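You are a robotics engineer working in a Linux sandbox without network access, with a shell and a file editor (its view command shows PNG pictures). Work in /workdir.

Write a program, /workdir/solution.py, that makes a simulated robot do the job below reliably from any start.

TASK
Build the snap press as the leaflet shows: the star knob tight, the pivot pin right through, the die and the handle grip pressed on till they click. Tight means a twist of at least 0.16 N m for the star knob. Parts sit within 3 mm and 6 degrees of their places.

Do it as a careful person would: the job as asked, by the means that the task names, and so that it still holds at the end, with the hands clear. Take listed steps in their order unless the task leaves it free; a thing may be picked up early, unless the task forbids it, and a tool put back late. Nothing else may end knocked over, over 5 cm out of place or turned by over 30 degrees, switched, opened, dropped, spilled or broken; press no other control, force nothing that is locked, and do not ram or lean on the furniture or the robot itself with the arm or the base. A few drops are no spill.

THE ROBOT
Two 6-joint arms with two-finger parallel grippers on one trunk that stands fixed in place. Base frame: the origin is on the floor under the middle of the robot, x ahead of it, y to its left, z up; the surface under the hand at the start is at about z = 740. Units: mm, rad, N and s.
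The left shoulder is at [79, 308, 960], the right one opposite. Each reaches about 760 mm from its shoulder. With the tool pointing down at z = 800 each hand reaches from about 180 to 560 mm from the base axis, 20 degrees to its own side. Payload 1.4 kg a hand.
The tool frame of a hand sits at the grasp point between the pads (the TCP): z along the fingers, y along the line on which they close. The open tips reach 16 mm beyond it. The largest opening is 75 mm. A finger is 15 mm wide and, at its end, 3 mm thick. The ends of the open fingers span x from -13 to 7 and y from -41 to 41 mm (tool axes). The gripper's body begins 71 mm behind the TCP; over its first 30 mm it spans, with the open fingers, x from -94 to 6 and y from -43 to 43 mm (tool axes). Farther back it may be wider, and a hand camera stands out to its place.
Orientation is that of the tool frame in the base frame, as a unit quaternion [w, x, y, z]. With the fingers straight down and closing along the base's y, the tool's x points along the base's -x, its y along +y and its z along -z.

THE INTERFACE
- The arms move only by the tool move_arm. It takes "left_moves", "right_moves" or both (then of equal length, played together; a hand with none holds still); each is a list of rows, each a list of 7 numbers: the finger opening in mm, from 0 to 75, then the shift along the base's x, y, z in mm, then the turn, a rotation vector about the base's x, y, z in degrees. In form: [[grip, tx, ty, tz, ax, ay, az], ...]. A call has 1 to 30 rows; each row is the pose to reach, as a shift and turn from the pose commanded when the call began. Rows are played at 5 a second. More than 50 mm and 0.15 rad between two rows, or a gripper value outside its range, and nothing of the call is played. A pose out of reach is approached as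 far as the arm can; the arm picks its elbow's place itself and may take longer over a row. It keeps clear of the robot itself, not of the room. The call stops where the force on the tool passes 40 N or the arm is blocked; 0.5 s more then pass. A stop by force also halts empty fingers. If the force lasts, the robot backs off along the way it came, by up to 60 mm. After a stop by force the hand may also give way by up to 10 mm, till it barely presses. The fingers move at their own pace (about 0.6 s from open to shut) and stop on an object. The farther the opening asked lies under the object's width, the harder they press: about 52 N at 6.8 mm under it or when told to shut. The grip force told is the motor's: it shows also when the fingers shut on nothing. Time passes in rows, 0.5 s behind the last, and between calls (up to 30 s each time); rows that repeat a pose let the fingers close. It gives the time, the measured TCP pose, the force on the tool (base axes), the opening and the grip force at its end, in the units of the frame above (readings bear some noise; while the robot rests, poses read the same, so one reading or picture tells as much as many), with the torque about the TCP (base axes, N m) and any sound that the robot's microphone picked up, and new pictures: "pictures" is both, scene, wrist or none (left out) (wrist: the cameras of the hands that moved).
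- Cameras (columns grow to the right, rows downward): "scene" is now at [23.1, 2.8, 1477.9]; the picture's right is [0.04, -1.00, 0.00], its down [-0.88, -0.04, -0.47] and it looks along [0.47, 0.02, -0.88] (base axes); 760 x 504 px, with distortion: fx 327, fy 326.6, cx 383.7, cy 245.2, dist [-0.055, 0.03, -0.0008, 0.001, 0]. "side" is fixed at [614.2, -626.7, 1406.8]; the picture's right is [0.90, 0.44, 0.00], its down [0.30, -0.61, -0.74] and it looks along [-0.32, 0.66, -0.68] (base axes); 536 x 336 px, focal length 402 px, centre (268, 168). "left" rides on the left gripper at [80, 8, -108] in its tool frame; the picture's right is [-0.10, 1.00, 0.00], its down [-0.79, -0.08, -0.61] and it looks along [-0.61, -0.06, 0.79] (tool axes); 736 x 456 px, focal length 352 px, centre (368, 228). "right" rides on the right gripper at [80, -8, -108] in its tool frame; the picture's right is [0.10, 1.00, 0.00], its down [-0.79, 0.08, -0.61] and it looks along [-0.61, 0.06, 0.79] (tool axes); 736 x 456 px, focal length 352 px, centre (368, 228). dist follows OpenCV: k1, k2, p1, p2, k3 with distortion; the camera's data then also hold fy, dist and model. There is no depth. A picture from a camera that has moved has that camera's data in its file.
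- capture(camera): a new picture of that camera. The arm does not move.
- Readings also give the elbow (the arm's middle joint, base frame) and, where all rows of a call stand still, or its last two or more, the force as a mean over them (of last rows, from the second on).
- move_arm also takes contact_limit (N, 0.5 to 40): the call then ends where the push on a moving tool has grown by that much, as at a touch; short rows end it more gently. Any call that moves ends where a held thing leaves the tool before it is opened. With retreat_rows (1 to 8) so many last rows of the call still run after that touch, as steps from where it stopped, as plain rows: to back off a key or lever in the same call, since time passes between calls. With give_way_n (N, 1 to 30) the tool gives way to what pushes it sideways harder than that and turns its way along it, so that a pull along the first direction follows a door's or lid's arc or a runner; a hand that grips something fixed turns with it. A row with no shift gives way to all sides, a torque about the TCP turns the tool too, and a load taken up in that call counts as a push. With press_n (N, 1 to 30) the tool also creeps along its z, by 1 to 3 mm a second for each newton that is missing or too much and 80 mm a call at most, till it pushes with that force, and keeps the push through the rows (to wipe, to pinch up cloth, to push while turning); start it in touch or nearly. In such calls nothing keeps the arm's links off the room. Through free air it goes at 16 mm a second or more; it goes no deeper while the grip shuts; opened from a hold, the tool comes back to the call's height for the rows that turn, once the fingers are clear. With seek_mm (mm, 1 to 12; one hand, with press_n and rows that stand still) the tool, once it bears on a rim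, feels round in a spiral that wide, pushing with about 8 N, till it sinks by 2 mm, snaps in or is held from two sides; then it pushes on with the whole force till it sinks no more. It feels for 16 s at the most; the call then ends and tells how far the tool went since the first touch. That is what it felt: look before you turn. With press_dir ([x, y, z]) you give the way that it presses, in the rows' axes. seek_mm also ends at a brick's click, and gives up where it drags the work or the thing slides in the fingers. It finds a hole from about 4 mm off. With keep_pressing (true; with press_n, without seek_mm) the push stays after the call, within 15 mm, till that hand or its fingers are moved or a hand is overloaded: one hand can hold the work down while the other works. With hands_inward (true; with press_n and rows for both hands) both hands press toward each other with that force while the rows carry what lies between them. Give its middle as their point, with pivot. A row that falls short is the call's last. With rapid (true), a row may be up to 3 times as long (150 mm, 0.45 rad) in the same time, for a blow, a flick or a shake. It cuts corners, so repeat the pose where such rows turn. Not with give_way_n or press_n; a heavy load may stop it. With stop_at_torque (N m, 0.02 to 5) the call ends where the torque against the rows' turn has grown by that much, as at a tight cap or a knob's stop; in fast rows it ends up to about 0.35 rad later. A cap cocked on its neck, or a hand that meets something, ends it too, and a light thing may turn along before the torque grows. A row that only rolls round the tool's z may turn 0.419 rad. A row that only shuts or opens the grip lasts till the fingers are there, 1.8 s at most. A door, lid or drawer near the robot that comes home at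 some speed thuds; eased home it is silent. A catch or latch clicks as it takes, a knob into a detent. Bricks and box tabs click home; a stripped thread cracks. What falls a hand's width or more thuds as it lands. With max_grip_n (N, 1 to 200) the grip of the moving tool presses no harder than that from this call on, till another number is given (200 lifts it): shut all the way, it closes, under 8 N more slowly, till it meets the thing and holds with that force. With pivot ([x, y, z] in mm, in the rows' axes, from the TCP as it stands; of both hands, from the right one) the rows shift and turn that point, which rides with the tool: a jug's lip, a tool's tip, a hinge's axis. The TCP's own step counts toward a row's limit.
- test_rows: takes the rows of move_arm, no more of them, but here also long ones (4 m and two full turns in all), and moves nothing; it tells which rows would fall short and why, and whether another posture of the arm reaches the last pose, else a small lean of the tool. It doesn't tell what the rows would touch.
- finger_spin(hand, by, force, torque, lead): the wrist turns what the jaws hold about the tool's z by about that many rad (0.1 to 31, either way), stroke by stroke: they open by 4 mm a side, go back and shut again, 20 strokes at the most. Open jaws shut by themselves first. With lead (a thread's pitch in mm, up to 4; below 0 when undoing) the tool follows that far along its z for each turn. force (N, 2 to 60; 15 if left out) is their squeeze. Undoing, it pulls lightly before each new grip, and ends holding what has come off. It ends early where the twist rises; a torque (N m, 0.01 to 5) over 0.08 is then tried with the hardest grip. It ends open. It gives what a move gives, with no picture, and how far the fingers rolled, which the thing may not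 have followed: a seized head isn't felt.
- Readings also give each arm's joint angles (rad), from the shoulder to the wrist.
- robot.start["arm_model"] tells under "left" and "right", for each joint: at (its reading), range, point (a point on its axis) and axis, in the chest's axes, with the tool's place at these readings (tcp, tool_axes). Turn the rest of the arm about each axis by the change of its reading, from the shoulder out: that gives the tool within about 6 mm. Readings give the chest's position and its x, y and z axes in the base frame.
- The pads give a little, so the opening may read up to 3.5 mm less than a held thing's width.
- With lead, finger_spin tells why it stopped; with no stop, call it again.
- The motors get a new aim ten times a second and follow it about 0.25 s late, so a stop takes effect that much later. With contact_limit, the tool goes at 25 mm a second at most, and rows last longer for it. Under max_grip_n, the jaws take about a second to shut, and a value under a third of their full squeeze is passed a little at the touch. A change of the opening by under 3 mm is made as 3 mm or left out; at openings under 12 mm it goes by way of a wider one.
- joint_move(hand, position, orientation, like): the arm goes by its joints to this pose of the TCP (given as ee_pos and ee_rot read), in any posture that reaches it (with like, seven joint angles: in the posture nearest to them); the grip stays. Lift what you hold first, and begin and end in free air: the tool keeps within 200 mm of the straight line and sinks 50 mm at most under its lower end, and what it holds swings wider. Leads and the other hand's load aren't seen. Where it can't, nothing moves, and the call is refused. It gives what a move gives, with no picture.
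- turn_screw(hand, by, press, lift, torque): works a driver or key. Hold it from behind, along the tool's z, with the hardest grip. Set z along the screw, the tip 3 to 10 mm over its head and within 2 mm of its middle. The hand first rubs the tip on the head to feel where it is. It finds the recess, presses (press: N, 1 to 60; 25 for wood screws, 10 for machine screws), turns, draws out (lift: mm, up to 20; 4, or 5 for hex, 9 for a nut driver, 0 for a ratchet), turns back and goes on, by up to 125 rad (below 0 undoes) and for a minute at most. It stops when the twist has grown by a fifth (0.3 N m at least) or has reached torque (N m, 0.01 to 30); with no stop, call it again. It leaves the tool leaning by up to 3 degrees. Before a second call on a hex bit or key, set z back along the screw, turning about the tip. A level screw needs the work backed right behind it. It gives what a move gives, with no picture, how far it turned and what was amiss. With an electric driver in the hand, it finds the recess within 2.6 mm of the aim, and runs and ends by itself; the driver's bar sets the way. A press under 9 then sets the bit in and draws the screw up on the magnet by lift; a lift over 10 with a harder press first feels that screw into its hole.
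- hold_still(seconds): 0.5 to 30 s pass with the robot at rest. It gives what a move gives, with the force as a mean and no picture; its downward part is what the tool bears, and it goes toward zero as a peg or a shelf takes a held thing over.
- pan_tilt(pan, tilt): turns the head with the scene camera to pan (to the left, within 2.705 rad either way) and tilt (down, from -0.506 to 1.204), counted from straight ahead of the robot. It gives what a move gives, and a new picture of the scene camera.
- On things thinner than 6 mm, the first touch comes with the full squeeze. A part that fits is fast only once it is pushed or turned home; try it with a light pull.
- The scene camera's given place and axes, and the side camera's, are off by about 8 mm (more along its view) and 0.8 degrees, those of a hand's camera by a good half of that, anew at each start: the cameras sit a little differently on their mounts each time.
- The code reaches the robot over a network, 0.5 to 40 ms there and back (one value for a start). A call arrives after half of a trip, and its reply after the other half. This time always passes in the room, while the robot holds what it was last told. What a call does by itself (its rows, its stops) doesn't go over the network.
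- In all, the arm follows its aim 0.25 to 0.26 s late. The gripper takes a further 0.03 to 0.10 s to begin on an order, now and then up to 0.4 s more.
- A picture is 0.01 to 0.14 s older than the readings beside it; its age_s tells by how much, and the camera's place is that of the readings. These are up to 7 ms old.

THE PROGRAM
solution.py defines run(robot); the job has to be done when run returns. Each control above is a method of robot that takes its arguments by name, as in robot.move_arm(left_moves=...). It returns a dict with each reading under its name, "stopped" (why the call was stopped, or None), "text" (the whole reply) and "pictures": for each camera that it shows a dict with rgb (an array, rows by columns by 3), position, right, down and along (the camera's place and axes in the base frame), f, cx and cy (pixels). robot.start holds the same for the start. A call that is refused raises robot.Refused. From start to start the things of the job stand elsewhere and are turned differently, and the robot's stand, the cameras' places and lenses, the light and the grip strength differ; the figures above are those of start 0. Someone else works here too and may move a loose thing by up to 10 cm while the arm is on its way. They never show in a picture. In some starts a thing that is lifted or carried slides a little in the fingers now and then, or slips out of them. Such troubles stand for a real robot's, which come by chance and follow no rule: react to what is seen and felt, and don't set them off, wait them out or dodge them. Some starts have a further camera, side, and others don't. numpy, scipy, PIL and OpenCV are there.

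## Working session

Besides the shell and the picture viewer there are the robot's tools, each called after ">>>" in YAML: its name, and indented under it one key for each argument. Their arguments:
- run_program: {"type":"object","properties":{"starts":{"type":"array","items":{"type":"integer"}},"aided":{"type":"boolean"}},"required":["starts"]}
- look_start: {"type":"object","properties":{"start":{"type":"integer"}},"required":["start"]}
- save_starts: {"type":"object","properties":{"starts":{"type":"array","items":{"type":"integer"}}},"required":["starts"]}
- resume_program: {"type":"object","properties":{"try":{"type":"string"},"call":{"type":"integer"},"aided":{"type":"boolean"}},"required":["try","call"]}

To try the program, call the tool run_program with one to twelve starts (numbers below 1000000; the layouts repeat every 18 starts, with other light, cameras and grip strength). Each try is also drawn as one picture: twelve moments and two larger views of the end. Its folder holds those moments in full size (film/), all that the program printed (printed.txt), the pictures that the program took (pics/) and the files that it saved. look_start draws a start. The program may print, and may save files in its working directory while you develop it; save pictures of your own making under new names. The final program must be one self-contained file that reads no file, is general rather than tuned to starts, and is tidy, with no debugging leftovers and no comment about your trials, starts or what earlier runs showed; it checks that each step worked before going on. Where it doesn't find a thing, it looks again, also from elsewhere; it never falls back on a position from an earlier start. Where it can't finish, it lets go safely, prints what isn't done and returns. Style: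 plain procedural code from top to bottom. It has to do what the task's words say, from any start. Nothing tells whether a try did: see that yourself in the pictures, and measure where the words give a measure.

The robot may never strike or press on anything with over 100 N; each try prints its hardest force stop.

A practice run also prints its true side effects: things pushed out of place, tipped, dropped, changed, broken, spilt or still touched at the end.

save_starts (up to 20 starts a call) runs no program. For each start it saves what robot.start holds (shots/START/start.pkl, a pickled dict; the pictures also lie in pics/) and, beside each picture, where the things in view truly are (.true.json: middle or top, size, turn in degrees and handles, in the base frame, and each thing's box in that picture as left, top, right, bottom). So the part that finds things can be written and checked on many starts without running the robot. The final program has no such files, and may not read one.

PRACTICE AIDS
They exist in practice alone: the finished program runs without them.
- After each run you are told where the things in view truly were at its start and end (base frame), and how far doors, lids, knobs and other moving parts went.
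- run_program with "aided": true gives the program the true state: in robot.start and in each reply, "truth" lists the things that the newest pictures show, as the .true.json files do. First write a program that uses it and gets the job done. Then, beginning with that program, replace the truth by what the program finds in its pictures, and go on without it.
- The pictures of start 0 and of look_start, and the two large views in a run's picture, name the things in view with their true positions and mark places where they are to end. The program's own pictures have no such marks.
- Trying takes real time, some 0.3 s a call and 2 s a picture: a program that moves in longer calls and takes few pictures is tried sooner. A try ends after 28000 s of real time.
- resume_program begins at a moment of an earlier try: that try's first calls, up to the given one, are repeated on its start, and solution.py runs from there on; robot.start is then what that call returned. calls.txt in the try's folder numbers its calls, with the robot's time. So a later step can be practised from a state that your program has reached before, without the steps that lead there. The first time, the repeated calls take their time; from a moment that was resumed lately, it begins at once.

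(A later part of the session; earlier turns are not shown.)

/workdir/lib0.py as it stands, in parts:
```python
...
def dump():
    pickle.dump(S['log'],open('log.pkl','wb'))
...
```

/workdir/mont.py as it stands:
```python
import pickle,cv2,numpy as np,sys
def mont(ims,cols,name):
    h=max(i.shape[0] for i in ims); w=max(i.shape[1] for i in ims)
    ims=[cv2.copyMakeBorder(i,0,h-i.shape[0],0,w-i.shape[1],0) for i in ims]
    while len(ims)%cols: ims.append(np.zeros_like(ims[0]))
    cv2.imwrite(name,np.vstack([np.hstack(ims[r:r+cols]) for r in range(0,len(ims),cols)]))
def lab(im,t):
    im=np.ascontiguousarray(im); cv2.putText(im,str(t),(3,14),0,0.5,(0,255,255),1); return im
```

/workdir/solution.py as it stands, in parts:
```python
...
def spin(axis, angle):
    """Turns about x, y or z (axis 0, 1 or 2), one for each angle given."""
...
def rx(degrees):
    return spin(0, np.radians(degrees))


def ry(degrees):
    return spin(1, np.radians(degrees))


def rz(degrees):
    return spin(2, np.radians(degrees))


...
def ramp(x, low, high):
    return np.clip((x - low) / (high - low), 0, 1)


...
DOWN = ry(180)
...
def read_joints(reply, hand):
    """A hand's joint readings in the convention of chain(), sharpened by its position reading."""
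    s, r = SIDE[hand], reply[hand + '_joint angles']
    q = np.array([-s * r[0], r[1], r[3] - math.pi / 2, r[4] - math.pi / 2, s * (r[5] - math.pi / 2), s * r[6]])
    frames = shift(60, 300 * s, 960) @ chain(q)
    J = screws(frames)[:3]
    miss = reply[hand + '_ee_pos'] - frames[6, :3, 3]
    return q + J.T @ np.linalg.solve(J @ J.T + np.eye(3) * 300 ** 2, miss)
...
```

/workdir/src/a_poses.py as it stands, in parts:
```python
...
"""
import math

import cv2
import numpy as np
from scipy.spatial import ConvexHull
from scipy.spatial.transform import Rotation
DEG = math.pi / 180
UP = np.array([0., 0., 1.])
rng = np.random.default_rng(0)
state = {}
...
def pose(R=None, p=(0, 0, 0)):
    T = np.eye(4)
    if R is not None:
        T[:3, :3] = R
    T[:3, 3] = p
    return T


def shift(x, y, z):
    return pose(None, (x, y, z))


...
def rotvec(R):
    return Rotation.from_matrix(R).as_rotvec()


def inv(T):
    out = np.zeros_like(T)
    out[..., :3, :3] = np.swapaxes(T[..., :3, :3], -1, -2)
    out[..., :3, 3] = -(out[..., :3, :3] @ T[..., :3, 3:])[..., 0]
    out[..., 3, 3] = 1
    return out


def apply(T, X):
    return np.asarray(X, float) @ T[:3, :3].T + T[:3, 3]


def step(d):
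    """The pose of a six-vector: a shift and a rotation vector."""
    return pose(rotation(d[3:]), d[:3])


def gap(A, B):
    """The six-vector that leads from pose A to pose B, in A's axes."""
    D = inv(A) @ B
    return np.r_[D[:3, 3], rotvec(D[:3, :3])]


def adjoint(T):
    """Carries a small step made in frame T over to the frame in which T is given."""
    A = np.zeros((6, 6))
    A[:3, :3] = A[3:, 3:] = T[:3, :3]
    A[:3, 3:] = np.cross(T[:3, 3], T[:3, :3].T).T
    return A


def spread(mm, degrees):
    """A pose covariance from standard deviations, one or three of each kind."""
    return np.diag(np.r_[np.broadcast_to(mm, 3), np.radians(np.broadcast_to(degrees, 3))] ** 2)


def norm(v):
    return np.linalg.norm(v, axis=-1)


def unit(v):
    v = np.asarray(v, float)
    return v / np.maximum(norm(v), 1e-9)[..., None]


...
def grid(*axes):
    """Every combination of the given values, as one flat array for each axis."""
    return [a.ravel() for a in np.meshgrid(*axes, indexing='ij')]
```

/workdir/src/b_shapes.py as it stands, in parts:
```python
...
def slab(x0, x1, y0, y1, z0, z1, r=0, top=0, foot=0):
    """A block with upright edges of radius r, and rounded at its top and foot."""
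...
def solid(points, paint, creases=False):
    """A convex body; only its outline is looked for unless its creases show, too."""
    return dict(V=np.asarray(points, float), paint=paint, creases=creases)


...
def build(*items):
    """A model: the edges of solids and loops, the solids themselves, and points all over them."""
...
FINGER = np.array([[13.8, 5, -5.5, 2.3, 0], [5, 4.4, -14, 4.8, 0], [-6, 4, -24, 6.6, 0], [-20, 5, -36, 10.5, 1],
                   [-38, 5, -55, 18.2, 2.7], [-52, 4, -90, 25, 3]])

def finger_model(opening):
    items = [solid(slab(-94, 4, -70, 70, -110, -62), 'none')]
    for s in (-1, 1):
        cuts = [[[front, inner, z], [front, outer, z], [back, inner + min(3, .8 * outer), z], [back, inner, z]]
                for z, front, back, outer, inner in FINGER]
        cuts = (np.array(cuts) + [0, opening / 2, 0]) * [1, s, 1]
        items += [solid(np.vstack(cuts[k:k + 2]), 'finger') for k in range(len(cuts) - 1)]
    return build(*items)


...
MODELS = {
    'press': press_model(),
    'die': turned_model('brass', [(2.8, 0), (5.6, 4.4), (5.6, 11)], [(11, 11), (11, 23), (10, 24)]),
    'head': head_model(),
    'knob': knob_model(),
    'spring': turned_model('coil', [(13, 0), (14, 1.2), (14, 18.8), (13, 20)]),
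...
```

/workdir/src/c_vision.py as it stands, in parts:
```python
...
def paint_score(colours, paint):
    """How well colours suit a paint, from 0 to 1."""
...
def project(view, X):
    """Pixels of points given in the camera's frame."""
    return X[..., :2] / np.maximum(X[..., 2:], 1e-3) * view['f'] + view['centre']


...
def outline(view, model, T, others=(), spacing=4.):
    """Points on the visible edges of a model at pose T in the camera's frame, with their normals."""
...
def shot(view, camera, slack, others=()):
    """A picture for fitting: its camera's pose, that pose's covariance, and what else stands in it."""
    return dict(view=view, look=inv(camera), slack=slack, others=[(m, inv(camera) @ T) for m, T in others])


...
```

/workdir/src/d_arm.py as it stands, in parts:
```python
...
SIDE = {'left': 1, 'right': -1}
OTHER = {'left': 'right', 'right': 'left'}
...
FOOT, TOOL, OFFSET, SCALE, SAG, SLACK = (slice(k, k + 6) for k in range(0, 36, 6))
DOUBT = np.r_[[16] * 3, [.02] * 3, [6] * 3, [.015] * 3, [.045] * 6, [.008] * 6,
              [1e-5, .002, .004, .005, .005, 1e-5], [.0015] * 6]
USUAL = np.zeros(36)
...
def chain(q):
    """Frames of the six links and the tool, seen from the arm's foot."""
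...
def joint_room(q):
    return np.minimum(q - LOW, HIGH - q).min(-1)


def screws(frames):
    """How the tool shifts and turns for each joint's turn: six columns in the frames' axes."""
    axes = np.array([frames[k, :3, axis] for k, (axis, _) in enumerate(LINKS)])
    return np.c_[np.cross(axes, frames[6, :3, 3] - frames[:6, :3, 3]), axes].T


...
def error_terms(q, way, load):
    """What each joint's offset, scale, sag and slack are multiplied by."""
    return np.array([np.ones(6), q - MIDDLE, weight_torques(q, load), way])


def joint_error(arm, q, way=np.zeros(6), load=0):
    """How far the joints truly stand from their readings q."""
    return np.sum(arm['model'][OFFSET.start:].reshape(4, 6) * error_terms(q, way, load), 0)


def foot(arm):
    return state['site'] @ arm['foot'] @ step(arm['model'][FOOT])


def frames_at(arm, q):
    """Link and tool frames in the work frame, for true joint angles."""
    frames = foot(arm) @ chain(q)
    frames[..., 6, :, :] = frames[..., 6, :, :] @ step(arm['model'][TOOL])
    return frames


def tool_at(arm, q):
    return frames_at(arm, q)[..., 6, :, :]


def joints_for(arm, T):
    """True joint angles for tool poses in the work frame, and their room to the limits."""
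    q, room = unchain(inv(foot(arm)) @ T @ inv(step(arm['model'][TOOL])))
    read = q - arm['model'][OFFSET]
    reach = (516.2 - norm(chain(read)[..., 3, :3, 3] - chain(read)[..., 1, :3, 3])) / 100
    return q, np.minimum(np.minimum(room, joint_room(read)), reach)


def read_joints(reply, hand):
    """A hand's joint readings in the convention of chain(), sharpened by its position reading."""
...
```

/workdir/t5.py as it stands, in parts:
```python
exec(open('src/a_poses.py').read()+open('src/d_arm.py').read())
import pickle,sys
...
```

View /workdir/v/a.png

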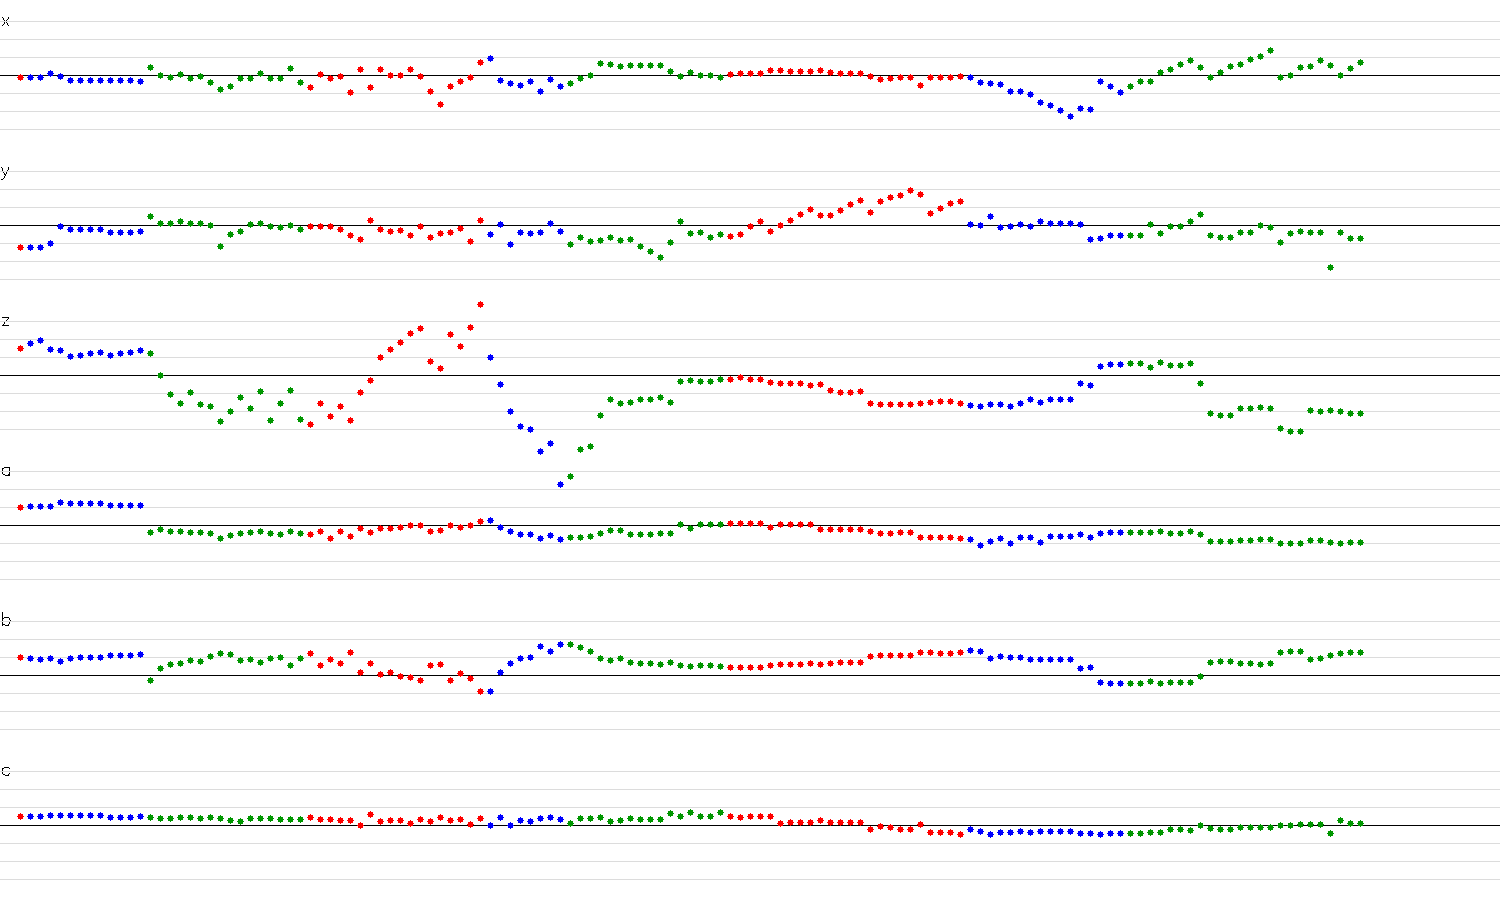

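```bash
cd /workdir/src && cat > e_plan.py <<'E'


# ------------------------------------------------------------------ keeping clear

def block(x0, x1, y0, y1, z0, z1):
    return build(solid(slab(x0, x1, y0, y1, z0, z1), 'none'))


def finger_balls():
    """Balls that fill the finger on the +y side, for a closed hand."""
    balls = []
    for z in (13, 8, 2, -5, -13, -23, -35, -48, -60):
        front, back, outer = (np.interp(-z, -FINGER[:, 0], FINGER[:, k]) for k in (1, 2, 3))
        r = max(outer / 2, 1.6)
        count = min(4, int((front - back) / 7) + 2)
        balls += [(x, r, z, r) for x in np.linspace(back + r, front + 1 - r, count)]
    return np.array(balls)


FINGER_BALLS = finger_balls()
HAND_BALLS = np.array([(x, y, -80, 17) for x in (-81, -56, -31, -7) for y in (-34, -11, 11, 34)]
                      + [(-44, 0, z, 34) for z in (-110, -135, -160)] + [(-85, 0, -105, 22)]
                      + [(x, 0, -128, 11) for x in (0, 20, 40, 60)] + [(87, 0, -118, 26)], float)
LINK_BALLS = {1: [(0, 0, z, 50) for z in (0, 70, 140, 210, 264)],
              2: [(x, 0, 60, 46) for x in (0, 60, 120, 180)],
              3: [(0, 0, 0, 46), (0, 0, -74, 40), (62, 0, -70, 44)]}
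FAR = 40.


def balls_at(arm, q, opening, held=None):
    """Centres (for each row of joint angles) and radii of the balls that stand for an arm."""
    frames = frames_at(arm, np.atleast_2d(q))
    finger = FINGER_BALLS + [0, opening / 2, 0, 0]
    groups = [(6, finger), (6, finger * [1, -1, 1, 1]), (6, HAND_BALLS)]
    if held:
        skin = apply(held['T'], MODELS[held['name']]['skin'])
        groups.append((6, np.c_[skin, np.zeros(len(skin))]))
    groups += [(link, np.array(balls, float)) for link, balls in LINK_BALLS.items()]
    centres = [b[:, :3] @ np.swapaxes(frames[:, k, :3, :3], 1, 2) + frames[:, None, k, :3, 3] for k, b in groups]
    return np.concatenate(centres, 1), np.concatenate([b[:, 3] for _, b in groups])


def distance_to(world, points, radii=0.):
    """How far balls are from the nearest solid of the world, up to FAR."""
    flat, radii = points.reshape(-1, 3), np.broadcast_to(radii, points.shape[:-1]).ravel()
    best, reach = np.full(len(flat), FAR), radii + FAR
    for model, T in world:
        corners = apply(T, model['V'])
        low, high = corners.min(0), corners.max(0)
        near = np.nonzero(flat[:, 2] < high[2] + reach)[0]
        for k in (1, 0):
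            near = near[np.abs(flat[near, k] - (low[k] + high[k]) / 2) < (high[k] - low[k]) / 2 + reach[near]]
        local = apply(inv(T), flat[near])
        for solid_ in model['solids']:
            corner = solid_['box'][3]
            x, y, z = (np.abs(local - solid_['middle']) - solid_['box'][:3] + [corner, corner, 0]).T
            side = np.hypot(np.maximum(x, 0), np.maximum(y, 0)) + np.minimum(np.maximum(x, y), 0) - corner
            away = np.hypot(np.maximum(side, 0), np.maximum(z, 0)) + np.minimum(np.maximum(side, z), 0)
            best[near] = np.minimum(best[near], away - radii[near])
    return best.reshape(points.shape[:-1])


def surroundings(*without):
    """Everything that an arm must not touch, as models with their poses."""
    things = [(MODELS[name], T) for name, T in state['things'].items() if name not in without]
    return things + list(state['fixtures'].values())


def clearance(arm, q, world, opening=None, held=None, alone=False):
    """The least gap between an arm and the world, itself and (unless alone) the other arm."""
    centres, radii = balls_at(arm, q, arm['opening'] if opening is None else opening, held)
    least = distance_to(world, centres, radii).min(1)
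    big, limbs = np.nonzero(radii > 10)[0], sum(map(len, LINK_BALLS.values()))
    pairs = [(big[:-limbs], centres[:, -limbs:][:, :3], radii[-limbs:][:3])]
    if not alone:
        other = state['arms'][OTHER[arm['hand']]]
        theirs, sizes = balls_at(other, other['q'], other['opening'], other['held'])
        near = (sizes > 4) & (norm(theirs[0, :, None] - centres[:, -2]).min(1) < 400)
        pairs.append((np.nonzero(radii > 4)[0], theirs[:, near], sizes[near] + 15))
    for mine, theirs, sizes in pairs:
        if len(sizes):
            a = centres[:, mine]
            square = np.sum(a * a, -1)[..., None] + np.sum(theirs ** 2, -1)[:, None] - 2 * a @ np.swapaxes(theirs, 1, 2)
            least = np.minimum(least, (np.sqrt(np.maximum(square, 0)) - radii[mine, None] - sizes).min((1, 2)))
    return least


LEVERAGE = np.array([600, 600, 450, 260, 190, 130])


def travel(a, b):
    """About how far any point of an arm goes between two sets of joint angles."""
    return norm((a - b) * LEVERAGE)


def find_path(arm, goal, world, margin):
    """Joint angles that lead clear of everything from where the arm is to goal, or None."""
    def gaps(q):
        return clearance(arm, q, world, held=arm['held'])
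    ends = np.array([arm['q'], goal])
    end_gaps = gaps(ends)

    def free(a, b):
        q = np.linspace(a, b, int(travel(a, b) / 12) + 2)
        wanted = np.min([g - 1.5 + .12 * travel(q, e) for e, g in zip(ends, end_gaps)], 0)
        return np.all(gaps(q) >= np.minimum(wanted, margin))
    if free(*ends):
        return list(ends)
    nodes = [ends]
    for T in tool_at(arm, ends):
        inward = unit((foot(arm)[:3, 3] - T[:3, 3]) * [1, 1, 0])
        q, room = joints_for(arm, np.array([pose(None, UP * up + inward * back) @ T for up, back in
                                            zip(*grid([30, 70, 120, 180, 240], [0, 40, 100]))]))
        nodes.append(q[room > .02])
    nodes.append(np.linspace(*ends, 7)[rng.integers(0, 7, 90)] + rng.normal(0, .3, (90, 6)) - [0, .25, 0, 0, 0, 0])
    nodes.append(np.linspace(*ends, 3)[rng.integers(0, 3, 20)] * [1, 0, 0, 0, 0, 1] + [0, -.1, -.1, -.3, 0, 0])
    extra = np.vstack(nodes[1:])
    extra = extra[joint_room(extra - arm['model'][OFFSET]) > .03]
    nodes = np.vstack([ends, extra[gaps(extra) > margin]])
    length = travel(nodes[:, None], nodes) + 60
    tried = set()
    for _ in range(150):
        cost, before = dijkstra(length, indices=0, return_predecessors=True)
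        if cost[1] > 1e5:
            break
        route = [1]
        while route[0]:
            route.insert(0, before[route[0]])
        for a, b in zip(route, route[1:]):
            if (a, b) not in tried and not free(nodes[a], nodes[b]):
                length[a, b] = length[b, a] = 1e6
                break
            tried.add((a, b))
        else:
            return list(nodes[route])
    return None
E
sed -i 's/^from scipy.spatial import ConvexHull/from scipy.sparse.csgraph import dijkstra\nfrom scipy.spatial import ConvexHull/' a_poses.py
cat > f_move.py <<'E'


# ------------------------------------------------------------------ moving

class Setback(Exception):
    """Something did not go as planned; the step may be tried again."""


def load_of(arm):
    return WEIGHT.get(arm['held']['name'], 0) if arm['held'] else 0


def take_readings(reply):
    """Notes where both arms are after a call."""
    for hand, arm in state['arms'].items():
        read = read_joints(reply, hand)
        arm['way'] = np.clip(arm['way'] + (read - arm.get('read', read)) / .004, -1, 1)
        arm['read'], arm['width'] = read, float(reply[hand + '_grip_width'])
        arm['force'] = state['site'][:3, :3] @ reply[hand + '_contact_force']
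        arm['moment'] = state['site'][:3, :3] @ reply[hand + '_moment']
        place_arm(arm)


def place_arm(arm):
    arm['q'] = arm['read'] + joint_error(arm, arm['read'], arm['way'], load_of(arm))
    arm['T'] = tool_at(arm, arm['q'])


def readings_for(arm, q):
    """The readings at which the joints truly stand at q."""
    read = q - arm['model'][OFFSET]
    return q - joint_error(arm, read, load=load_of(arm))


def play(arm, aims, openings=None, **options):
    """Commands a row of joint readings, one after the other. Gives the robot's last reply."""
    openings = np.broadcast_to(arm['opening'] if openings is None else openings, len(aims))
    poses = arm['foot'] @ chain(np.asarray(aims))[:, 6]
    for first in range(0, len(poses), 30):
        start = arm['foot'] @ chain(arm['aim'])[6]
        rows = [np.r_[opening, T[:3, 3] - start[:3, 3], np.degrees(rotvec(T[:3, :3] @ start[:3, :3].T))].tolist()
                for T, opening in zip(poses[first:first + 30], openings[first:])]
        reply = state['robot'].move_arm(**{arm['hand'] + '_moves': rows}, **options)
        take_readings(reply)
        arm['aim'], arm['opening'] = np.array(aims[first + len(rows) - 1]), rows[-1][0]
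        state['heard'] += reply['text']
        trace(arm, rows, reply)  #DBG
        if reply['stopped'] or 'out of reach' in reply['text']:
            arm['aim'] = arm['read']
            break
    return reply


def rows_between(a, b, pace):
    """Joint angles from a to b, near enough to each other for one row each."""
    T = chain(np.linspace(a, b, 21))[:, 6]
    moved = norm(np.diff(T[:, :3, 3], axis=0)).max() * 20
    turned = norm(rotvec(T[1:, :3, :3] @ np.swapaxes(T[:-1, :3, :3], 1, 2))).max() * 20
    return list(np.linspace(a, b, int(max(moved / pace, turned / min(.135, pace / 150))) + 2)[1:])


def move_to(arm, q, margin=15, without=(), **options):
    """Takes an arm through free air to the true joint angles q."""
    path = find_path(arm, q, surroundings(*without), margin)
    if path is None:
        path = find_path(arm, q, surroundings(*without), margin / 2)
    if path is None:
        raise Setback('no free way for the %s arm' % arm['hand'])
    corners, aims = [arm['aim']] + [readings_for(arm, q) for q in path[1:]], []
    for a, b in zip(corners, corners[1:]):
        rows = rows_between(a, b, 30 if arm['held'] else 42)
        aims += [(a + rows[0]) / 2] + rows[:-1] + [(b + ([a] + rows)[-2]) / 2, b]
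    reply = play(arm, aims + aims[-1:], **options)
    if reply['stopped']:
        raise Setback('the %s arm was stopped: %s' % (arm['hand'], reply['stopped']))
    return reply


def set_opening(arm, opening, **options):
    return play(arm, [arm['aim']] * 2, opening, **options)


def park(arm):
    move_to(arm, np.array([.75 * SIDE[arm['hand']], -.2, .25, -.25, 0, 0]))
E
cat > g_calib.py <<'E'


# ------------------------------------------------------------------ calibrating the arms on the press

POSTURE_SLACK = spread(.4, .1)
RIGID = spread(.05, .02)


def nominal_mount(hand):
    s = SIDE[hand]
    along, right = unit([-.61, -.06 * s, .79]), np.array([-.0985 * s, .995, 0])
    right = unit(right - along * (along @ right))
    return pose(np.array([right, np.cross(along, right), along]).T, (80, 8 * s, -108))


def new_view(rgb, f, centre, **more):
    return dict(rgb=rgb, image=rgb.astype(np.float32), f=float(f), centre=np.array(centre, float) - .5, **more)


def take_view(arm):
    """A picture of a hand's camera, with all that is needed to tell where it was taken."""
    picture = state['robot'].capture(camera=arm['hand'])['pictures'][arm['hand']]
    other = state['arms'][OTHER[arm['hand']]]
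    return new_view(picture['rgb'], picture['f'], (picture['cx'], picture['cy']), hand=arm['hand'],
                    read=arm['read'], way=arm['way'], load=load_of(arm), width=min(arm['width'], 75),
                    other=balls_at(other, other['q'], other['opening'], other['held']))


def camera_of(view):
    """A view's camera pose by its arm's calibration, and how that pose depends on the calibration."""
    arm = state['arms'][view['hand']]
    terms = error_terms(view['read'], view['way'], view['load'])
    frames = chain(view['read'] + np.sum(arm['model'][OFFSET.start:].reshape(4, 6) * terms, 0))
    eye = step(arm['model'][TOOL]) @ arm['mount']
    to_tool = adjoint(inv(eye)) @ adjoint(pose(frames[6, :3, :3].T))
    by_joint = to_tool @ screws(frames)
    J = np.hstack([adjoint(inv(frames[6] @ eye)), adjoint(inv(arm['mount']))] + [by_joint * row for row in terms])
    return foot(arm) @ frames[6] @ eye, J


def camera_doubt(view):
    J = camera_of(view)[1]
    return J @ state['arms'][view['hand']]['doubt'] @ J.T + POSTURE_SLACK


def fingers_in(view, camera):
    """The hand's own fingers as a thing that stands in its picture."""
    return fingers(round(view['width'])), camera @ inv(state['arms'][view['hand']]['mount'])


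def world_shot(view, *without, slack=POSTURE_SLACK * 2):
    """A view made ready for fitting a thing in the work frame."""
    others = [(MODELS[name], T) for name, T in state['things'].items() if name not in without]
    if 'hand' not in view:
        return shot(view, view['camera'], spread(2, .25), others)
    camera = camera_of(view)[0]
    return shot(view, camera, slack, others + [fingers_in(view, camera)])


def find_mount(arm, views):
    """Finds where the camera sits on the hand from the fingers in its pictures."""
    nominal = nominal_mount(arm['hand'])
    carry = adjoint(nominal)
    doubt = carry @ spread(5, .4) @ carry.T
    shots = [shot(view, nominal, RIGID) for view in views]
    tries = [fit(fingers(75), shift(0, y, z), doubt, shots[:2], WIDE, np.eye(4)) for y in (-5, 0, 5) for z in (-5, 0, 5)]
    found = fit(fingers(75), max(tries, key=lambda t: t['score'])['T'], doubt, shots, NEAR, np.eye(4))
    note('mount', arm['hand'], found['score'], gap(nominal, inv(found['T']) @ nominal))  #DBG
    arm['mount'] = inv(found['T']) @ nominal


def sight_press(view):
    """Measures a view's camera pose on the press, and notes it for the calibration if it is sound."""
    picture, doubt = world_shot(view, 'press', slack=RIGID), camera_doubt(view)
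    camera = inv(picture['look'])
    unsure = math.sqrt(np.trace(doubt[3:5, 3:5]) + np.trace(doubt[:2, :2]) / 250 ** 2)
    starts = [np.eye(4)]
    if unsure > .025:
        turns = grid(*[np.arange(-3, 4) * .055] * 2)
        starts = [camera @ step([0, 0, 0, a, b, 0]) @ picture['look']
                  for a, b in zip(*turns) if math.hypot(a, b) < 2.5 * unsure]
    doubt = adjoint(camera) @ doubt @ adjoint(camera).T * 2
    rounds = WIDE if unsure > .008 else NEAR
    tries = [fit(MODELS['press'], T, doubt, [picture], rounds[:2], np.eye(4)) for T in starts]
    found = fit(MODELS['press'], max(tries, key=merit)['T'], doubt, [picture], FINE, np.eye(4))
    note('sight', view['hand'], round(unsure / DEG, 2), round(found['score'], 2), found['count'])  #DBG
    if found['score'] < .4 or found['count'] < (150 if unsure > .025 else 40):
        return False
    seen = found['each'][0]
    carry = adjoint(inv(seen['T']))
    H, g = carry.T @ seen['H'] @ carry, -carry.T @ seen['g']
    share = np.linalg.inv(np.eye(6) + H @ POSTURE_SLACK)
    view['sighting'] = inv(picture['look'] @ found['T']), share @ H, share @ g
    return True


def merit(found):
    return found['score'] * found['count'] ** .25


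def calibrate(arm):
    """Fits an arm's errors to all its sightings of the press; those that disagree count less."""
    for turn in range(4):
        H = np.diag(DOUBT ** -2.)
        g = H @ (USUAL - arm['model'])
        for view in arm['sightings']:
            (camera, J), (seen, A, b) = camera_of(view), view['sighting']
            b = b - A @ gap(seen, camera)
            view['misfit'] = b @ np.linalg.solve(A + np.linalg.inv(spread(50, 10)), b)
            weight = 1 / (1 + view['misfit'] / 25) if turn else 1
            H, g = H + weight * J.T @ A @ J, g + weight * J.T @ b
        arm['doubt'] = np.linalg.inv(H)
        arm['model'] = arm['model'] + arm['doubt'] @ g
    place_arm(arm)


def learn_from(view):
    """Improves the arm's calibration with a new view, if the press shows in it."""
    if sight_press(view):
        arm = state['arms'][view['hand']]
        arm['sightings'].append({key: view[key] for key in ('hand', 'read', 'way', 'load', 'sighting')})
        calibrate(arm)
    return view
E
python3 - <<'E'
import re
s=open('b_shapes.py').read()
s=s.replace("def finger_model(opening):","@functools.lru_cache(None)\ndef fingers(opening):")
s+="WEIGHT = {'head': .2, 'ram': .12, 'lever': .1}\n"
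open('b_shapes.py','w').write(s)
s=open('a_poses.py').read().replace("import math\n","import functools\nimport math\n"); open('a_poses.py','w').write(s)
E
```

```text
(no output)
```

```bash
cd /workdir/src && cat > h_find.py <<'E'


# ------------------------------------------------------------------ finding things

def edge_maps(view):
    """For eight directions: how clear an edge across that direction lies at or beside each pixel."""
    if 'edges' not in view:
        image = cv2.GaussianBlur(view['image'], (0, 0), .7)
        slopes = [cv2.Sobel(image, -1, *d, scale=.22) for d in ((1, 0), (0, 1))]
        x, y = [s * math.sqrt(3) + s.mean(2, keepdims=True) * (1 - math.sqrt(3)) for s in slopes]
        level = (12 + .12 * cv2.dilate(image.mean(2), np.ones((5, 5), np.uint8))) ** 2
        straight, slanted = np.mean(x * x - y * y, 2) / level, np.mean(2 * x * y, 2) / level
        strength, maps = np.hypot(straight, slanted), []
        for a in np.arange(8) * np.pi / 4:
            lined_up = ramp((straight * math.cos(a) + slanted * math.sin(a)) / (strength + 1e-6), .3, .85)
            maps.append(cv2.dilate(lined_up * strength / (strength + .25), np.ones((3, 3), np.uint8)))
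        view['edges'] = (np.array(maps) * 255).astype(np.uint8)
    return view['edges']


def paint_map(view, paint):
    if paint not in view:
        image = cv2.GaussianBlur(view['image'], (0, 0), .8)
        score = paint_score(image, paint)
        if paint in ('black', 'hole'):
            score = score * ramp(image.mean(2) / np.median(image.mean(2)), 1, .55)
        view[paint] = (score * 255).astype(np.uint8)
    return view[paint]


def match(model, T, shots, offsets):
    """How well a model's outline suits the pictures at pose T shifted by each of the offsets."""
    total, count = np.zeros(len(offsets)), 0
    for picture in shots:
        view, here = picture['view'], picture['look'] @ T
        points = outline(view, model, here, picture['others'], 4)
        middle, size = apply(here, model['middle']), np.array(view['rgb'].shape[1::-1])
        moved = np.round(project(view, middle + offsets @ picture['look'][:3, :3].T) - project(view, middle)).astype(int)

        def sample(image, uv, layer=0):
            uv = np.round(uv).astype(int)
            index = (layer * size[1] + uv[:, 1]) * size[0] + uv[:, 0]
            return image.take(index + (moved[:, 1:] * size[0] + moved[:, :1]), mode='clip') * np.float32(1 / 255)
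        for paint in np.unique(points['paint']):
            keep = (points['paint'] == paint) & ~points['faint']
            uv, normal, name = points['uv'][keep], points['normal'][keep], PAINTS[paint]
            layer = np.round(np.arctan2(normal[:, 1], normal[:, 0]) * 8 / np.pi).astype(int) % 8
            gate = sample(paint_map(view, name), uv - 2.5 * normal)
            if name in ('green', 'red', 'brass', 'black', 'board'):
                gate = gate * (1 - .8 * sample(paint_map(view, name), uv + 3 * normal))
            total += np.sum(sample(edge_maps(view), uv, layer) * gate, 1)
            count += len(uv)
    return total / (count + 6)


def square(reach, spacing):
    return np.array(grid(*[np.arange(-reach, reach + .1, spacing)] * 2, [0])).T


def peaks(score, apart, most):
    """Rows and columns of a map's highest local maxima, the highest first."""
    rows, columns = np.nonzero((score >= cv2.dilate(score, np.ones((apart, apart), np.uint8))) & (score > .02))
    return [(rows[k], columns[k]) for k in np.argsort(-score[rows, columns])[:most]]


def scene_view(pan, tilt):
    """An undistorted picture of the scene camera."""
    reply = state['robot'].pan_tilt(pan=pan, tilt=tilt)
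    picture = reply['pictures']['scene']
    f, cx, cy = picture['f'], picture['cx'], picture['cy']
    lens = np.array([[f, 0, cx - .5], [0, picture.get('fy', f), cy - .5], [0, 0, 1]])
    ideal = np.array([[f, 0, cx - .5], [0, f, cy - .5], [0, 0, 1]])
    rgb = cv2.undistort(picture['rgb'], lens, np.array(picture.get('dist', np.zeros(5)), float), None, ideal)
    axes = Rotation.from_matrix(np.array([picture['right'], picture['down'], picture['along']]).T).as_matrix()
    return new_view(rgb, f, (cx, cy), camera=state['site'] @ pose(axes, picture['position']))


def locate_press(view):
    """The press's pose in a scene view, or None."""
    picture, model, guesses = shot(view, view['camera'], RIGID), MODELS['press'], []
    green = cv2.GaussianBlur(paint_map(view, 'green').astype(np.float32) / 255, (0, 0), 9)
    offsets = square(72, 4)
    for row, column in peaks(green, 31, 5):
        ray = view['camera'][:3, :3] @ np.r_[((column, row) - view['centre']) / view['f'], 1]
        spot = (view['camera'][:3, 3] - ray * (view['camera'][2, 3] - 15) / ray[2]) * [1, 1, 0]
        for yaw in range(0, 360, 6):
            score = match(model, pose(None, spot) @ rz(yaw), [picture], offsets)
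            guesses.append((score.max(), pose(None, spot + offsets[score.argmax()]) @ rz(yaw)))
    guesses.sort(key=lambda guess: -guess[0])
    tries = [fit(model, T, spread((20, 20, 15), (1, 1, 5)), [picture], WIDE) for _, T in guesses[:12]]
    found = max(tries, key=merit, default=None)
    note('press', [round(g[0], 2) for g in guesses[:5]], [round(t['score'], 2) for t in tries], found['count'])  #DBG
    return found['T'] if found and found['score'] > .4 else None


def set_site(site):
    """Fixes where the robot's base frame lies in the work frame."""
    state['site'] = site
    state['fixtures']['stand'] = block(-300, 160, -520, 520, 820, 895), site
    state['fixtures']['pole'] = block(-90, 30, -50, 50, 890, 1600), site
    for arm in state['arms'].values():
        if 'read' in arm:
            place_arm(arm)


def find_press():
    """Looks for the press with the scene camera and ties the work frame to it."""
    for pan, tilt in ((.05, 1.02), (.4, .95), (-.35, .95), (0, .75), (0, 1.2)):
        view = scene_view(pan, tilt)
        T = locate_press(view)
        if T is not None:
            level = pose(None, T[:3, 3]) @ spin(2, math.atan2(T[1, 0], T[0, 0]))
            set_site(inv(level) @ state['site'])
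            view['camera'] = inv(T) @ view['camera']
            state['things']['press'] = np.eye(4)
            return view
    raise Setback('the press was not found')


def facing(azimuth, lean, bank=0):
    """Tool orientations: fingers down, leaning forward and to the side, turned to an azimuth."""
    return rz(azimuth) @ ry(-np.asarray(lean)) @ rx(bank) @ DOWN


def bearing(arm, point):
    towards = np.asarray(point) - foot(arm)[:3, 3]
    return np.degrees(np.arctan2(towards[..., 1], towards[..., 0]))


def viewing_poses(arm, points, orientations, distances, sight=(-.36, 0, .933)):
    """Tool poses that show each point at its distance in the clear part of the picture."""
    T = orientations.copy()
    seen = arm['mount'][:3, 3] + np.multiply.outer(distances, sight)
    T[:, :3, 3] = points - (T[:, :3, :3] @ seen[..., None])[..., 0]
    return T


def clear_of_fingers(arm, X):
    """Whether points in the camera's frame show in the picture and not behind the open fingers."""
    uv = X[..., :2] / np.maximum(X[..., 2:], 1e-3)
    between = (np.abs(uv[..., 0]) < .17) & (uv[..., 1] < .3)
    return (X[..., 2] > 60) & (np.abs(uv[..., 0]) < .98) & (uv[..., 1] > -.6) & ((uv[..., 1] < -.12) | between)


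def plan_survey(arm, cells, need, count):
    """Chooses views that together show the cells of the table, and the press for calibrating."""
    n = 1500
    points = cells[rng.choice(len(cells), n, p=need / need.sum())]
    points[:n // 4] = rng.normal(0, 40, (n // 4, 3))
    turned = facing(bearing(arm, points) + rng.uniform(-70, 70, n), rng.uniform(-20, 40, n), rng.uniform(-20, 20, n))
    T = viewing_poses(arm, points, turned, rng.uniform(280, 460, n))
    q, room = joints_for(arm, T)
    q, T = q[room > .12], T[room > .12]
    free = clearance(arm, q, surroundings()) > 35
    q, looks = q[free], inv(T[free] @ arm['mount'])

    def worth(points):
        X = points @ np.swapaxes(looks[:, :3, :3], 1, 2) + looks[:, None, :3, 3]
        return clear_of_fingers(arm, X) * ramp(norm(X), 620, 330)
    shows, press = worth(cells), worth(MODELS['press']['skin']).mean(1)
    chosen, novel = [int(np.argmax(press + .1 * shows.mean(1)))], np.ones(len(q))
    while len(chosen) < count:
        need *= 1 - .6 * shows[chosen[-1]]
        novel *= ramp(norm(q - q[chosen[-1]]), 0, 1.1)
        gain = shows @ need
        chosen.append(int(np.argmax((gain / gain.max() + .5 * press) * novel ** .5)))
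    route = chosen[:1]
    while len(route) < count:
        route.append(min(set(chosen) - set(route), key=lambda k: travel(q[k], q[route[-1]])))
    return T[free][route]


def look_from(arm, T, **options):
    """Takes the open hand to a pose and gives its view from there."""
    move_to(arm, joints_for(arm, T)[0], **options)
    return take_view(arm)


def survey():
    """Takes both hand cameras over the table. Calibrates the arms and gives the views."""
    cells = np.array(grid(np.arange(-270, 300, 30), np.arange(-480, 481, 30), [0.])).T
    off_board = norm(cells[:, :2] - np.clip(cells[:, :2], BOARD[::2], BOARD[1::2]))
    need, views = 1 / (1 + off_board / 100), []
    for hand, arm in state['arms'].items():
        share = need * ramp(cells[:, 1] * SIDE[hand], -200, 0)
        mine = []
        for T in plan_survey(arm, cells, share, 11):
            try:
                mine.append(look_from(arm, T, margin=30))
            except Setback as setback:
                print(setback)
                continue
            learn_from(mine[-1])
        park(arm)
        find_mount(arm, mine)
        calibrate(arm)
        for _ in range(2):
            arm['sightings'] = [view for view in mine if sight_press(view)]
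            calibrate(arm)
        note('misfit', np.array([v['misfit'] for v in arm['sightings']]))  #DBG
        if len(arm['sightings']) < 4:
            raise Setback('the %s arm could not be calibrated' % hand)
        views += mine
    return views


def set_up(robot):
    state.update(robot=robot, arms={}, things={}, fixtures={}, heard='')
    set_site(shift(0, 0, -740 + TABLE_Z))
    state['fixtures']['table'] = block(-2000, 2000, -2000, 2000, -60, TABLE_Z), np.eye(4)
    for hand, side in SIDE.items():
        state['arms'][hand] = dict(hand=hand, foot=shift(60, 300 * side, 960), model=USUAL.copy(), doubt=np.diag(DOUBT ** 2),
                                   mount=nominal_mount(hand), sightings=[], way=np.zeros(6), held=None, opening=75.)
    take_readings(robot.start)
    for arm in state['arms'].values():
        arm['aim'] = arm['read']
E
cat > y_debug.py <<'E'


import pickle, time, os  #DBG
np.set_printoptions(precision=2, suppress=True, linewidth=200)  #DBG
_log = []  #DBG
def note(*a):  #DBG
    a = [round(float(x), 2) if isinstance(x, (float, np.floating)) else x for x in a]  #DBG
    _log.append(' '.join(map(str, ['[%d %.0f]' % (state.get('calls', 0), time.process_time())] + a)))  #DBG
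    with open('notes.txt', 'a') as f: f.write(_log[-1] + '\n')  #DBG
def trace(arm, rows, reply):  #DBG
    if reply['stopped'] or 'out of reach' in reply['text']:  #DBG
        note('STOP', arm['hand'], reply['stopped'], [l for l in reply['text'].split('\n') if 'reach' in l], arm['force'])  #DBG
def slim(view):  #DBG
    v = {k: x for k, x in view.items() if k not in PAINTS + ['edges', 'image', 'rgb']}  #DBG
    v['png'] = cv2.imencode('.png', view['rgb'])[1]  #DBG
    return v  #DBG
def plain_state():  #DBG
    s = {k: x for k, x in state.items() if k not in ('robot', 'views')}  #DBG
    s['arms'] = {h: {**a, 'sightings': [{k: v[k] for k in ('hand', 'read', 'way', 'load', 'sighting')} for v in a['sightings']]} for h, a in s['arms'].items()}  #DBG
    return s  #DBG
E
cd .. && cat > body.py <<'E'

def run(robot):
    set_up(robot)
    state['fixtures']['unseen'] = block(200, 2000, -2000, 2000, 0, 140), np.eye(4)
    for arm in state['arms'].values():
        park(arm)
    scene = find_press()
    state['fixtures']['unseen'] = block(-300, 2000, -2000, 2000, 0, 125), np.eye(4)
    state['fixtures']['leaflet'] = block(120, 2000, -2000, 2000, 0, 270), np.eye(4)
    note('site', inv(state['site'])[:3, 3])
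    views = survey()
    for arm in state['arms'].values(): note(arm['hand'], arm['model'] * np.where(DOUBT > 1, 1, 57.3))
    pickle.dump((plain_state(), [slim(v) for v in [scene] + views]), open('survey.pkl', 'wb'))
E
cat > build.sh <<'E'
#!/bin/bash
cat src/[a-y]_*.py ${1:-src/z_run.py} > solution.py
E
chmod +x build.sh; ./build.sh body.py; cat > dev.py <<'E'
import glob
for f in sorted(glob.glob('/workdir/src/[a-y]_*.py')): exec(compile(open(f).read(),f,'exec'))
from mont import mont,lab
def note(*a): print(*[round(float(x),2) if isinstance(x,(float,np.floating)) else x for x in a])
def fat(v):
    v=dict(v); v['rgb']=cv2.imdecode(v.pop('png'),1); v['image']=v['rgb'].astype(np.float32); return v
def load(path):
    s,views=pickle.load(open(path,'rb'))[:2]; state.clear(); state.update(s); return [fat(v) for v in views]
def draw(view,items,k=2,box=None,occ=(),pad=20,spacing=3,flip=None):
    """items: (model, T in camera frame)"""
    im=cv2.resize(view['rgb'][:,:,::-1],None,fx=k,fy=k,interpolation=cv2.INTER_CUBIC); allp=[]
    for i,(m,T) in enumerate(items):
        o=outline(view,m,T,[x for j,x in enumerate(items) if j!=i]+list(occ),spacing)
        for p,inn in zip(o['uv'],o['faint']):
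            cv2.circle(im,tuple(np.round(((p+.5)*k-.5)*8).astype(int)),6,(0,255,255) if inn else (255,0,255),-1,cv2.LINE_AA,3)
        if i==0 or box=='all': allp.append(o['uv'])
    if box in('auto','all'):
        P=np.vstack(allp)
        if len(P)==0: return im[:50,:50]
        a=np.maximum(P.min(0)-pad,0)*k; b=(P.max(0)+pad)*k; im=im[int(a[1]):int(b[1]),int(a[0]):int(b[0])]
    elif box: im=im[int(box[1]*k):int(box[3]*k),int(box[0]*k):int(box[2]*k)]
    if flip if flip is not None else 'hand' in view: im=im[::-1,::-1]
    return np.ascontiguousarray(im)
def sized(im,w,h):
    k=min(h/im.shape[0],w/im.shape[1]); return cv2.resize(im,None,fx=k,fy=k,interpolation=cv2.INTER_AREA if k<1 else cv2.INTER_CUBIC)
E
cat > t6.py <<'E'
from dev import *
import time
class R:
    start=pickle.load(open('shots/3/start.pkl','rb'))
    def pan_tilt(self,**k): return pickle.load(open('runs/006_start3/log.pkl','rb'))[0][2]
set_up(R()); t=time.time()
state['fixtures']['unseen'] = block(200, 2000, -2000, 2000, 0, 140), np.eye(4)
for arm in state['arms'].values():
    q=np.array([.75 * SIDE[arm['hand']], -.2, .25, -.25, 0, 0]); print(tool_at(arm,q)[:3,3],clearance(arm,q,surroundings()),clearance(arm,arm['q'],surroundings()),len(find_path(arm,q,surroundings(),15))); arm['read']=q; place_arm(arm)
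v=find_press(); print(inv(state['site']),time.time()-t)
state['fixtures']['unseen'] = block(-300, 2000, -2000, 2000, 0, 125), np.eye(4)
state['fixtures']['leaflet'] = block(120, 2000, -2000, 2000, 0, 270), np.eye(4)
cells = np.array(grid(np.arange(-270, 300, 30), np.arange(-480, 481, 30), [0.])).T
arm=state['arms']['left']
for T in plan_survey(arm,cells,ramp(cells[:,1],-200,0),11):
    q=joints_for(arm,T)[0]; p=find_path(arm,q,surroundings(),30); print(T[:3,3],q,p and len(p),time.time()-t); arm['q']=q
E
python3 t6.py
```

```text
[220.87 449.87 273.17] [15.] [15.] 2
[ 220.87 -449.87  273.17] [15.] [15.] 2
press [np.float64(0.75), np.float64(0.7), np.float64(0.35), np.float64(0.34), np.float64(0.33)] [np.float64(0.79), np.float64(0.79), np.float64(0.79), np.float64(0.79), np.float64(0.79), np.float64(0.79), np.float64(0.56), np.float64(0.19), np.float64(0.79), np.float64(0.78), np.float64(0.78), np.float64(0.27)] 315
[[  1.     0.01   0.   464.56]
 [ -0.01   1.     0.   -11.98]
 [  0.     0.     1.   764.5 ]
 [  0.     0.     0.     1.  ]] 1.2259364128112793Traceback (most recent call last):
  File "/workdir/t6.py", line 15, in <module>
    for T in plan_survey(arm,cells,ramp(cells[:,1],-200,0),11):
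             ~~~~~~~~~~~^^^^^^^^^^^^^^^^^^^^^^^^^^^^^^^^^^^^^^
  File "/workdir/src/h_find.py", line 161, in plan_survey
    chosen, novel = [int(np.argmax(press + .1 * shows.mean(1)))], np.ones(len(q))
                         ~~~~~~~~~^^^^^^^^^^^^^^^^^^^^^^^^^^^^
    return _wrapfunc(a, 'argmax', axis=axis, out=out, **kwds)
    return bound(*args, **kwds)
ValueError: attempt to get argmax of an empty sequence
```

```bash
cd /workdir && python3 - <<'E'
def sub(f,a,b):
    s=open(f).read(); assert a in s,(f,a); open(f,'w').write(s.replace(a,b))
sub('src/e_plan.py',"""LINK_BALLS = {1: [(0, 0, z, 50) for z in (0, 70, 140, 210, 264)],
              2: [(x, 0, 60, 46) for x in (0, 60, 120, 180)],
              3: [(0, 0, 0, 46), (0, 0, -74, 40), (62, 0, -70, 44)]}
""","""LINK_BALLS = {3: [(0, 0, 0, 46), (0, 0, -74, 40), (62, 0, -70, 44)],
              2: [(x, 0, 60, 46) for x in (0, 60, 120, 180)],
              1: [(0, 0, z, 50) for z in (264, 210, 140, 70, 0)]}
STAND = block(-300, 100, -300, 300, -130, -65)
POLE = block(-90, 30, -50, 50, 890, 1600)
""")
sub('src/e_plan.py',"""    return things + list(state['fixtures'].values())
""","""    robot = [(STAND, foot(arm)) for arm in state['arms'].values()] + [(POLE, state['site'])]
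    return things + robot + list(state['fixtures'].values())
""")
sub('src/e_plan.py',"""    least = distance_to(world, centres, radii).min(1)
    big, limbs = np.nonzero(radii > 10)[0], sum(map(len, LINK_BALLS.values()))
    pairs = [(big[:-limbs], centres[:, -limbs:][:, :3], radii[-limbs:][:3])]
""","""    least = distance_to(world, centres[:, :-3], radii[:-3]).min(1)
    hand = np.nonzero(radii > 10)[0][:-sum(map(len, LINK_BALLS.values()))]
    pairs = [(hand, centres[:, -3:], radii[-3:] - 15)]
""")
sub('src/e_plan.py',"centres[:, -2]).min(1) < 400","centres[:, -11]).min(1) < 400")
sub('src/h_find.py',"""def set_site(site):
    \"\"\"Fixes where the robot's base frame lies in the work frame.\"\"\"
    state['site'] = site
    state['fixtures']['stand'] = block(-300, 160, -520, 520, 820, 895), site
    state['fixtures']['pole'] = block(-90, 30, -50, 50, 890, 1600), site
    for arm in state['arms'].values():
        if 'read' in arm:
            place_arm(arm)


""","")
sub('src/h_find.py',"""            set_site(inv(level) @ state['site'])
""","""            state['site'] = inv(level) @ state['site']
            for arm in state['arms'].values():
                place_arm(arm)
""")
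sub('src/h_find.py',"""heard='')
    set_site(shift(0, 0, -740 + TABLE_Z))
""","""heard='', site=shift(0, 0, TABLE_Z - 740))
""")
sub('src/h_find.py',"[round(g[0], 2) for g in guesses[:5]], [round(t['score'], 2) for t in tries]","np.array([g[0] for g in guesses[:5]]), np.array([t['score'] for t in tries])")
sub('src/d_arm.py',"np.r_[[16] * 3","np.r_[[20] * 3")
E
python3 t6.py; ./build.sh body.py
```

```text
[220.87 449.87 273.17] [40.] [40.] 2
[ 220.87 -449.87  273.17] [40.] [40.] 2
press [0.75 0.7  0.35 0.34 0.33] [0.79 0.79 0.79 0.79 0.79 0.79 0.56 0.19 0.79 0.78 0.78 0.27] 315
[[  1.     0.01   0.   464.56]
 [ -0.01   1.     0.   -11.98]
 [  0.     0.     1.   764.5 ]
 [  0.     0.     0.     1.  ]] 1.1080026626586914
[-100.08   16.16  203.03] [-0.74  0.26  0.06 -0.79  0.11  0.82] 2 1.1741859912872314
[-132.31   87.18  200.2 ] [-0.81  0.23  0.07 -0.56  0.23 -0.12] 2 1.1760308742523193
[-44.27  72.1  203.46] [-0.74  0.5  -0.29 -0.43  0.17 -1.08] 2 1.1777734756469727
[-44.29  17.9  194.15] [-0.67  0.8  -0.8  -0.19  0.12  0.59] 2 1.1795268058776855
[-56.63 267.07 217.76] [-0.02  0.33 -0.14 -0.34 -0.25 -0.1 ] 2 1.1814165115356445
[-53.63 147.67 183.2 ] [-0.36  0.21  0.18 -0.75 -0.4  -1.  ] 2 1.183145523071289
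[ -6.94 296.77 191.96] [ 0.03  0.07  0.38 -1.12 -0.11  0.23] 2 1.1849086284637451
[-109.15  326.58  268.3 ] [ 0.24 -0.11  0.18 -0.4  -0.11  1.03] 2 1.1865756511688232
[-167.96  429.93  197.15] [ 0.57 -0.13  0.45 -0.6  -0.3  -0.46] 2 1.1882514953613281
[-131.79  397.65  191.48] [ 0.45  0.13  0.21 -0.27 -0.51 -1.55] 2 1.1898996829986572
[-331.24  228.24  217.2 ] [-0.71 -0.66  0.67 -0.19  0.06  0.52] 3 1.2195088863372803
```

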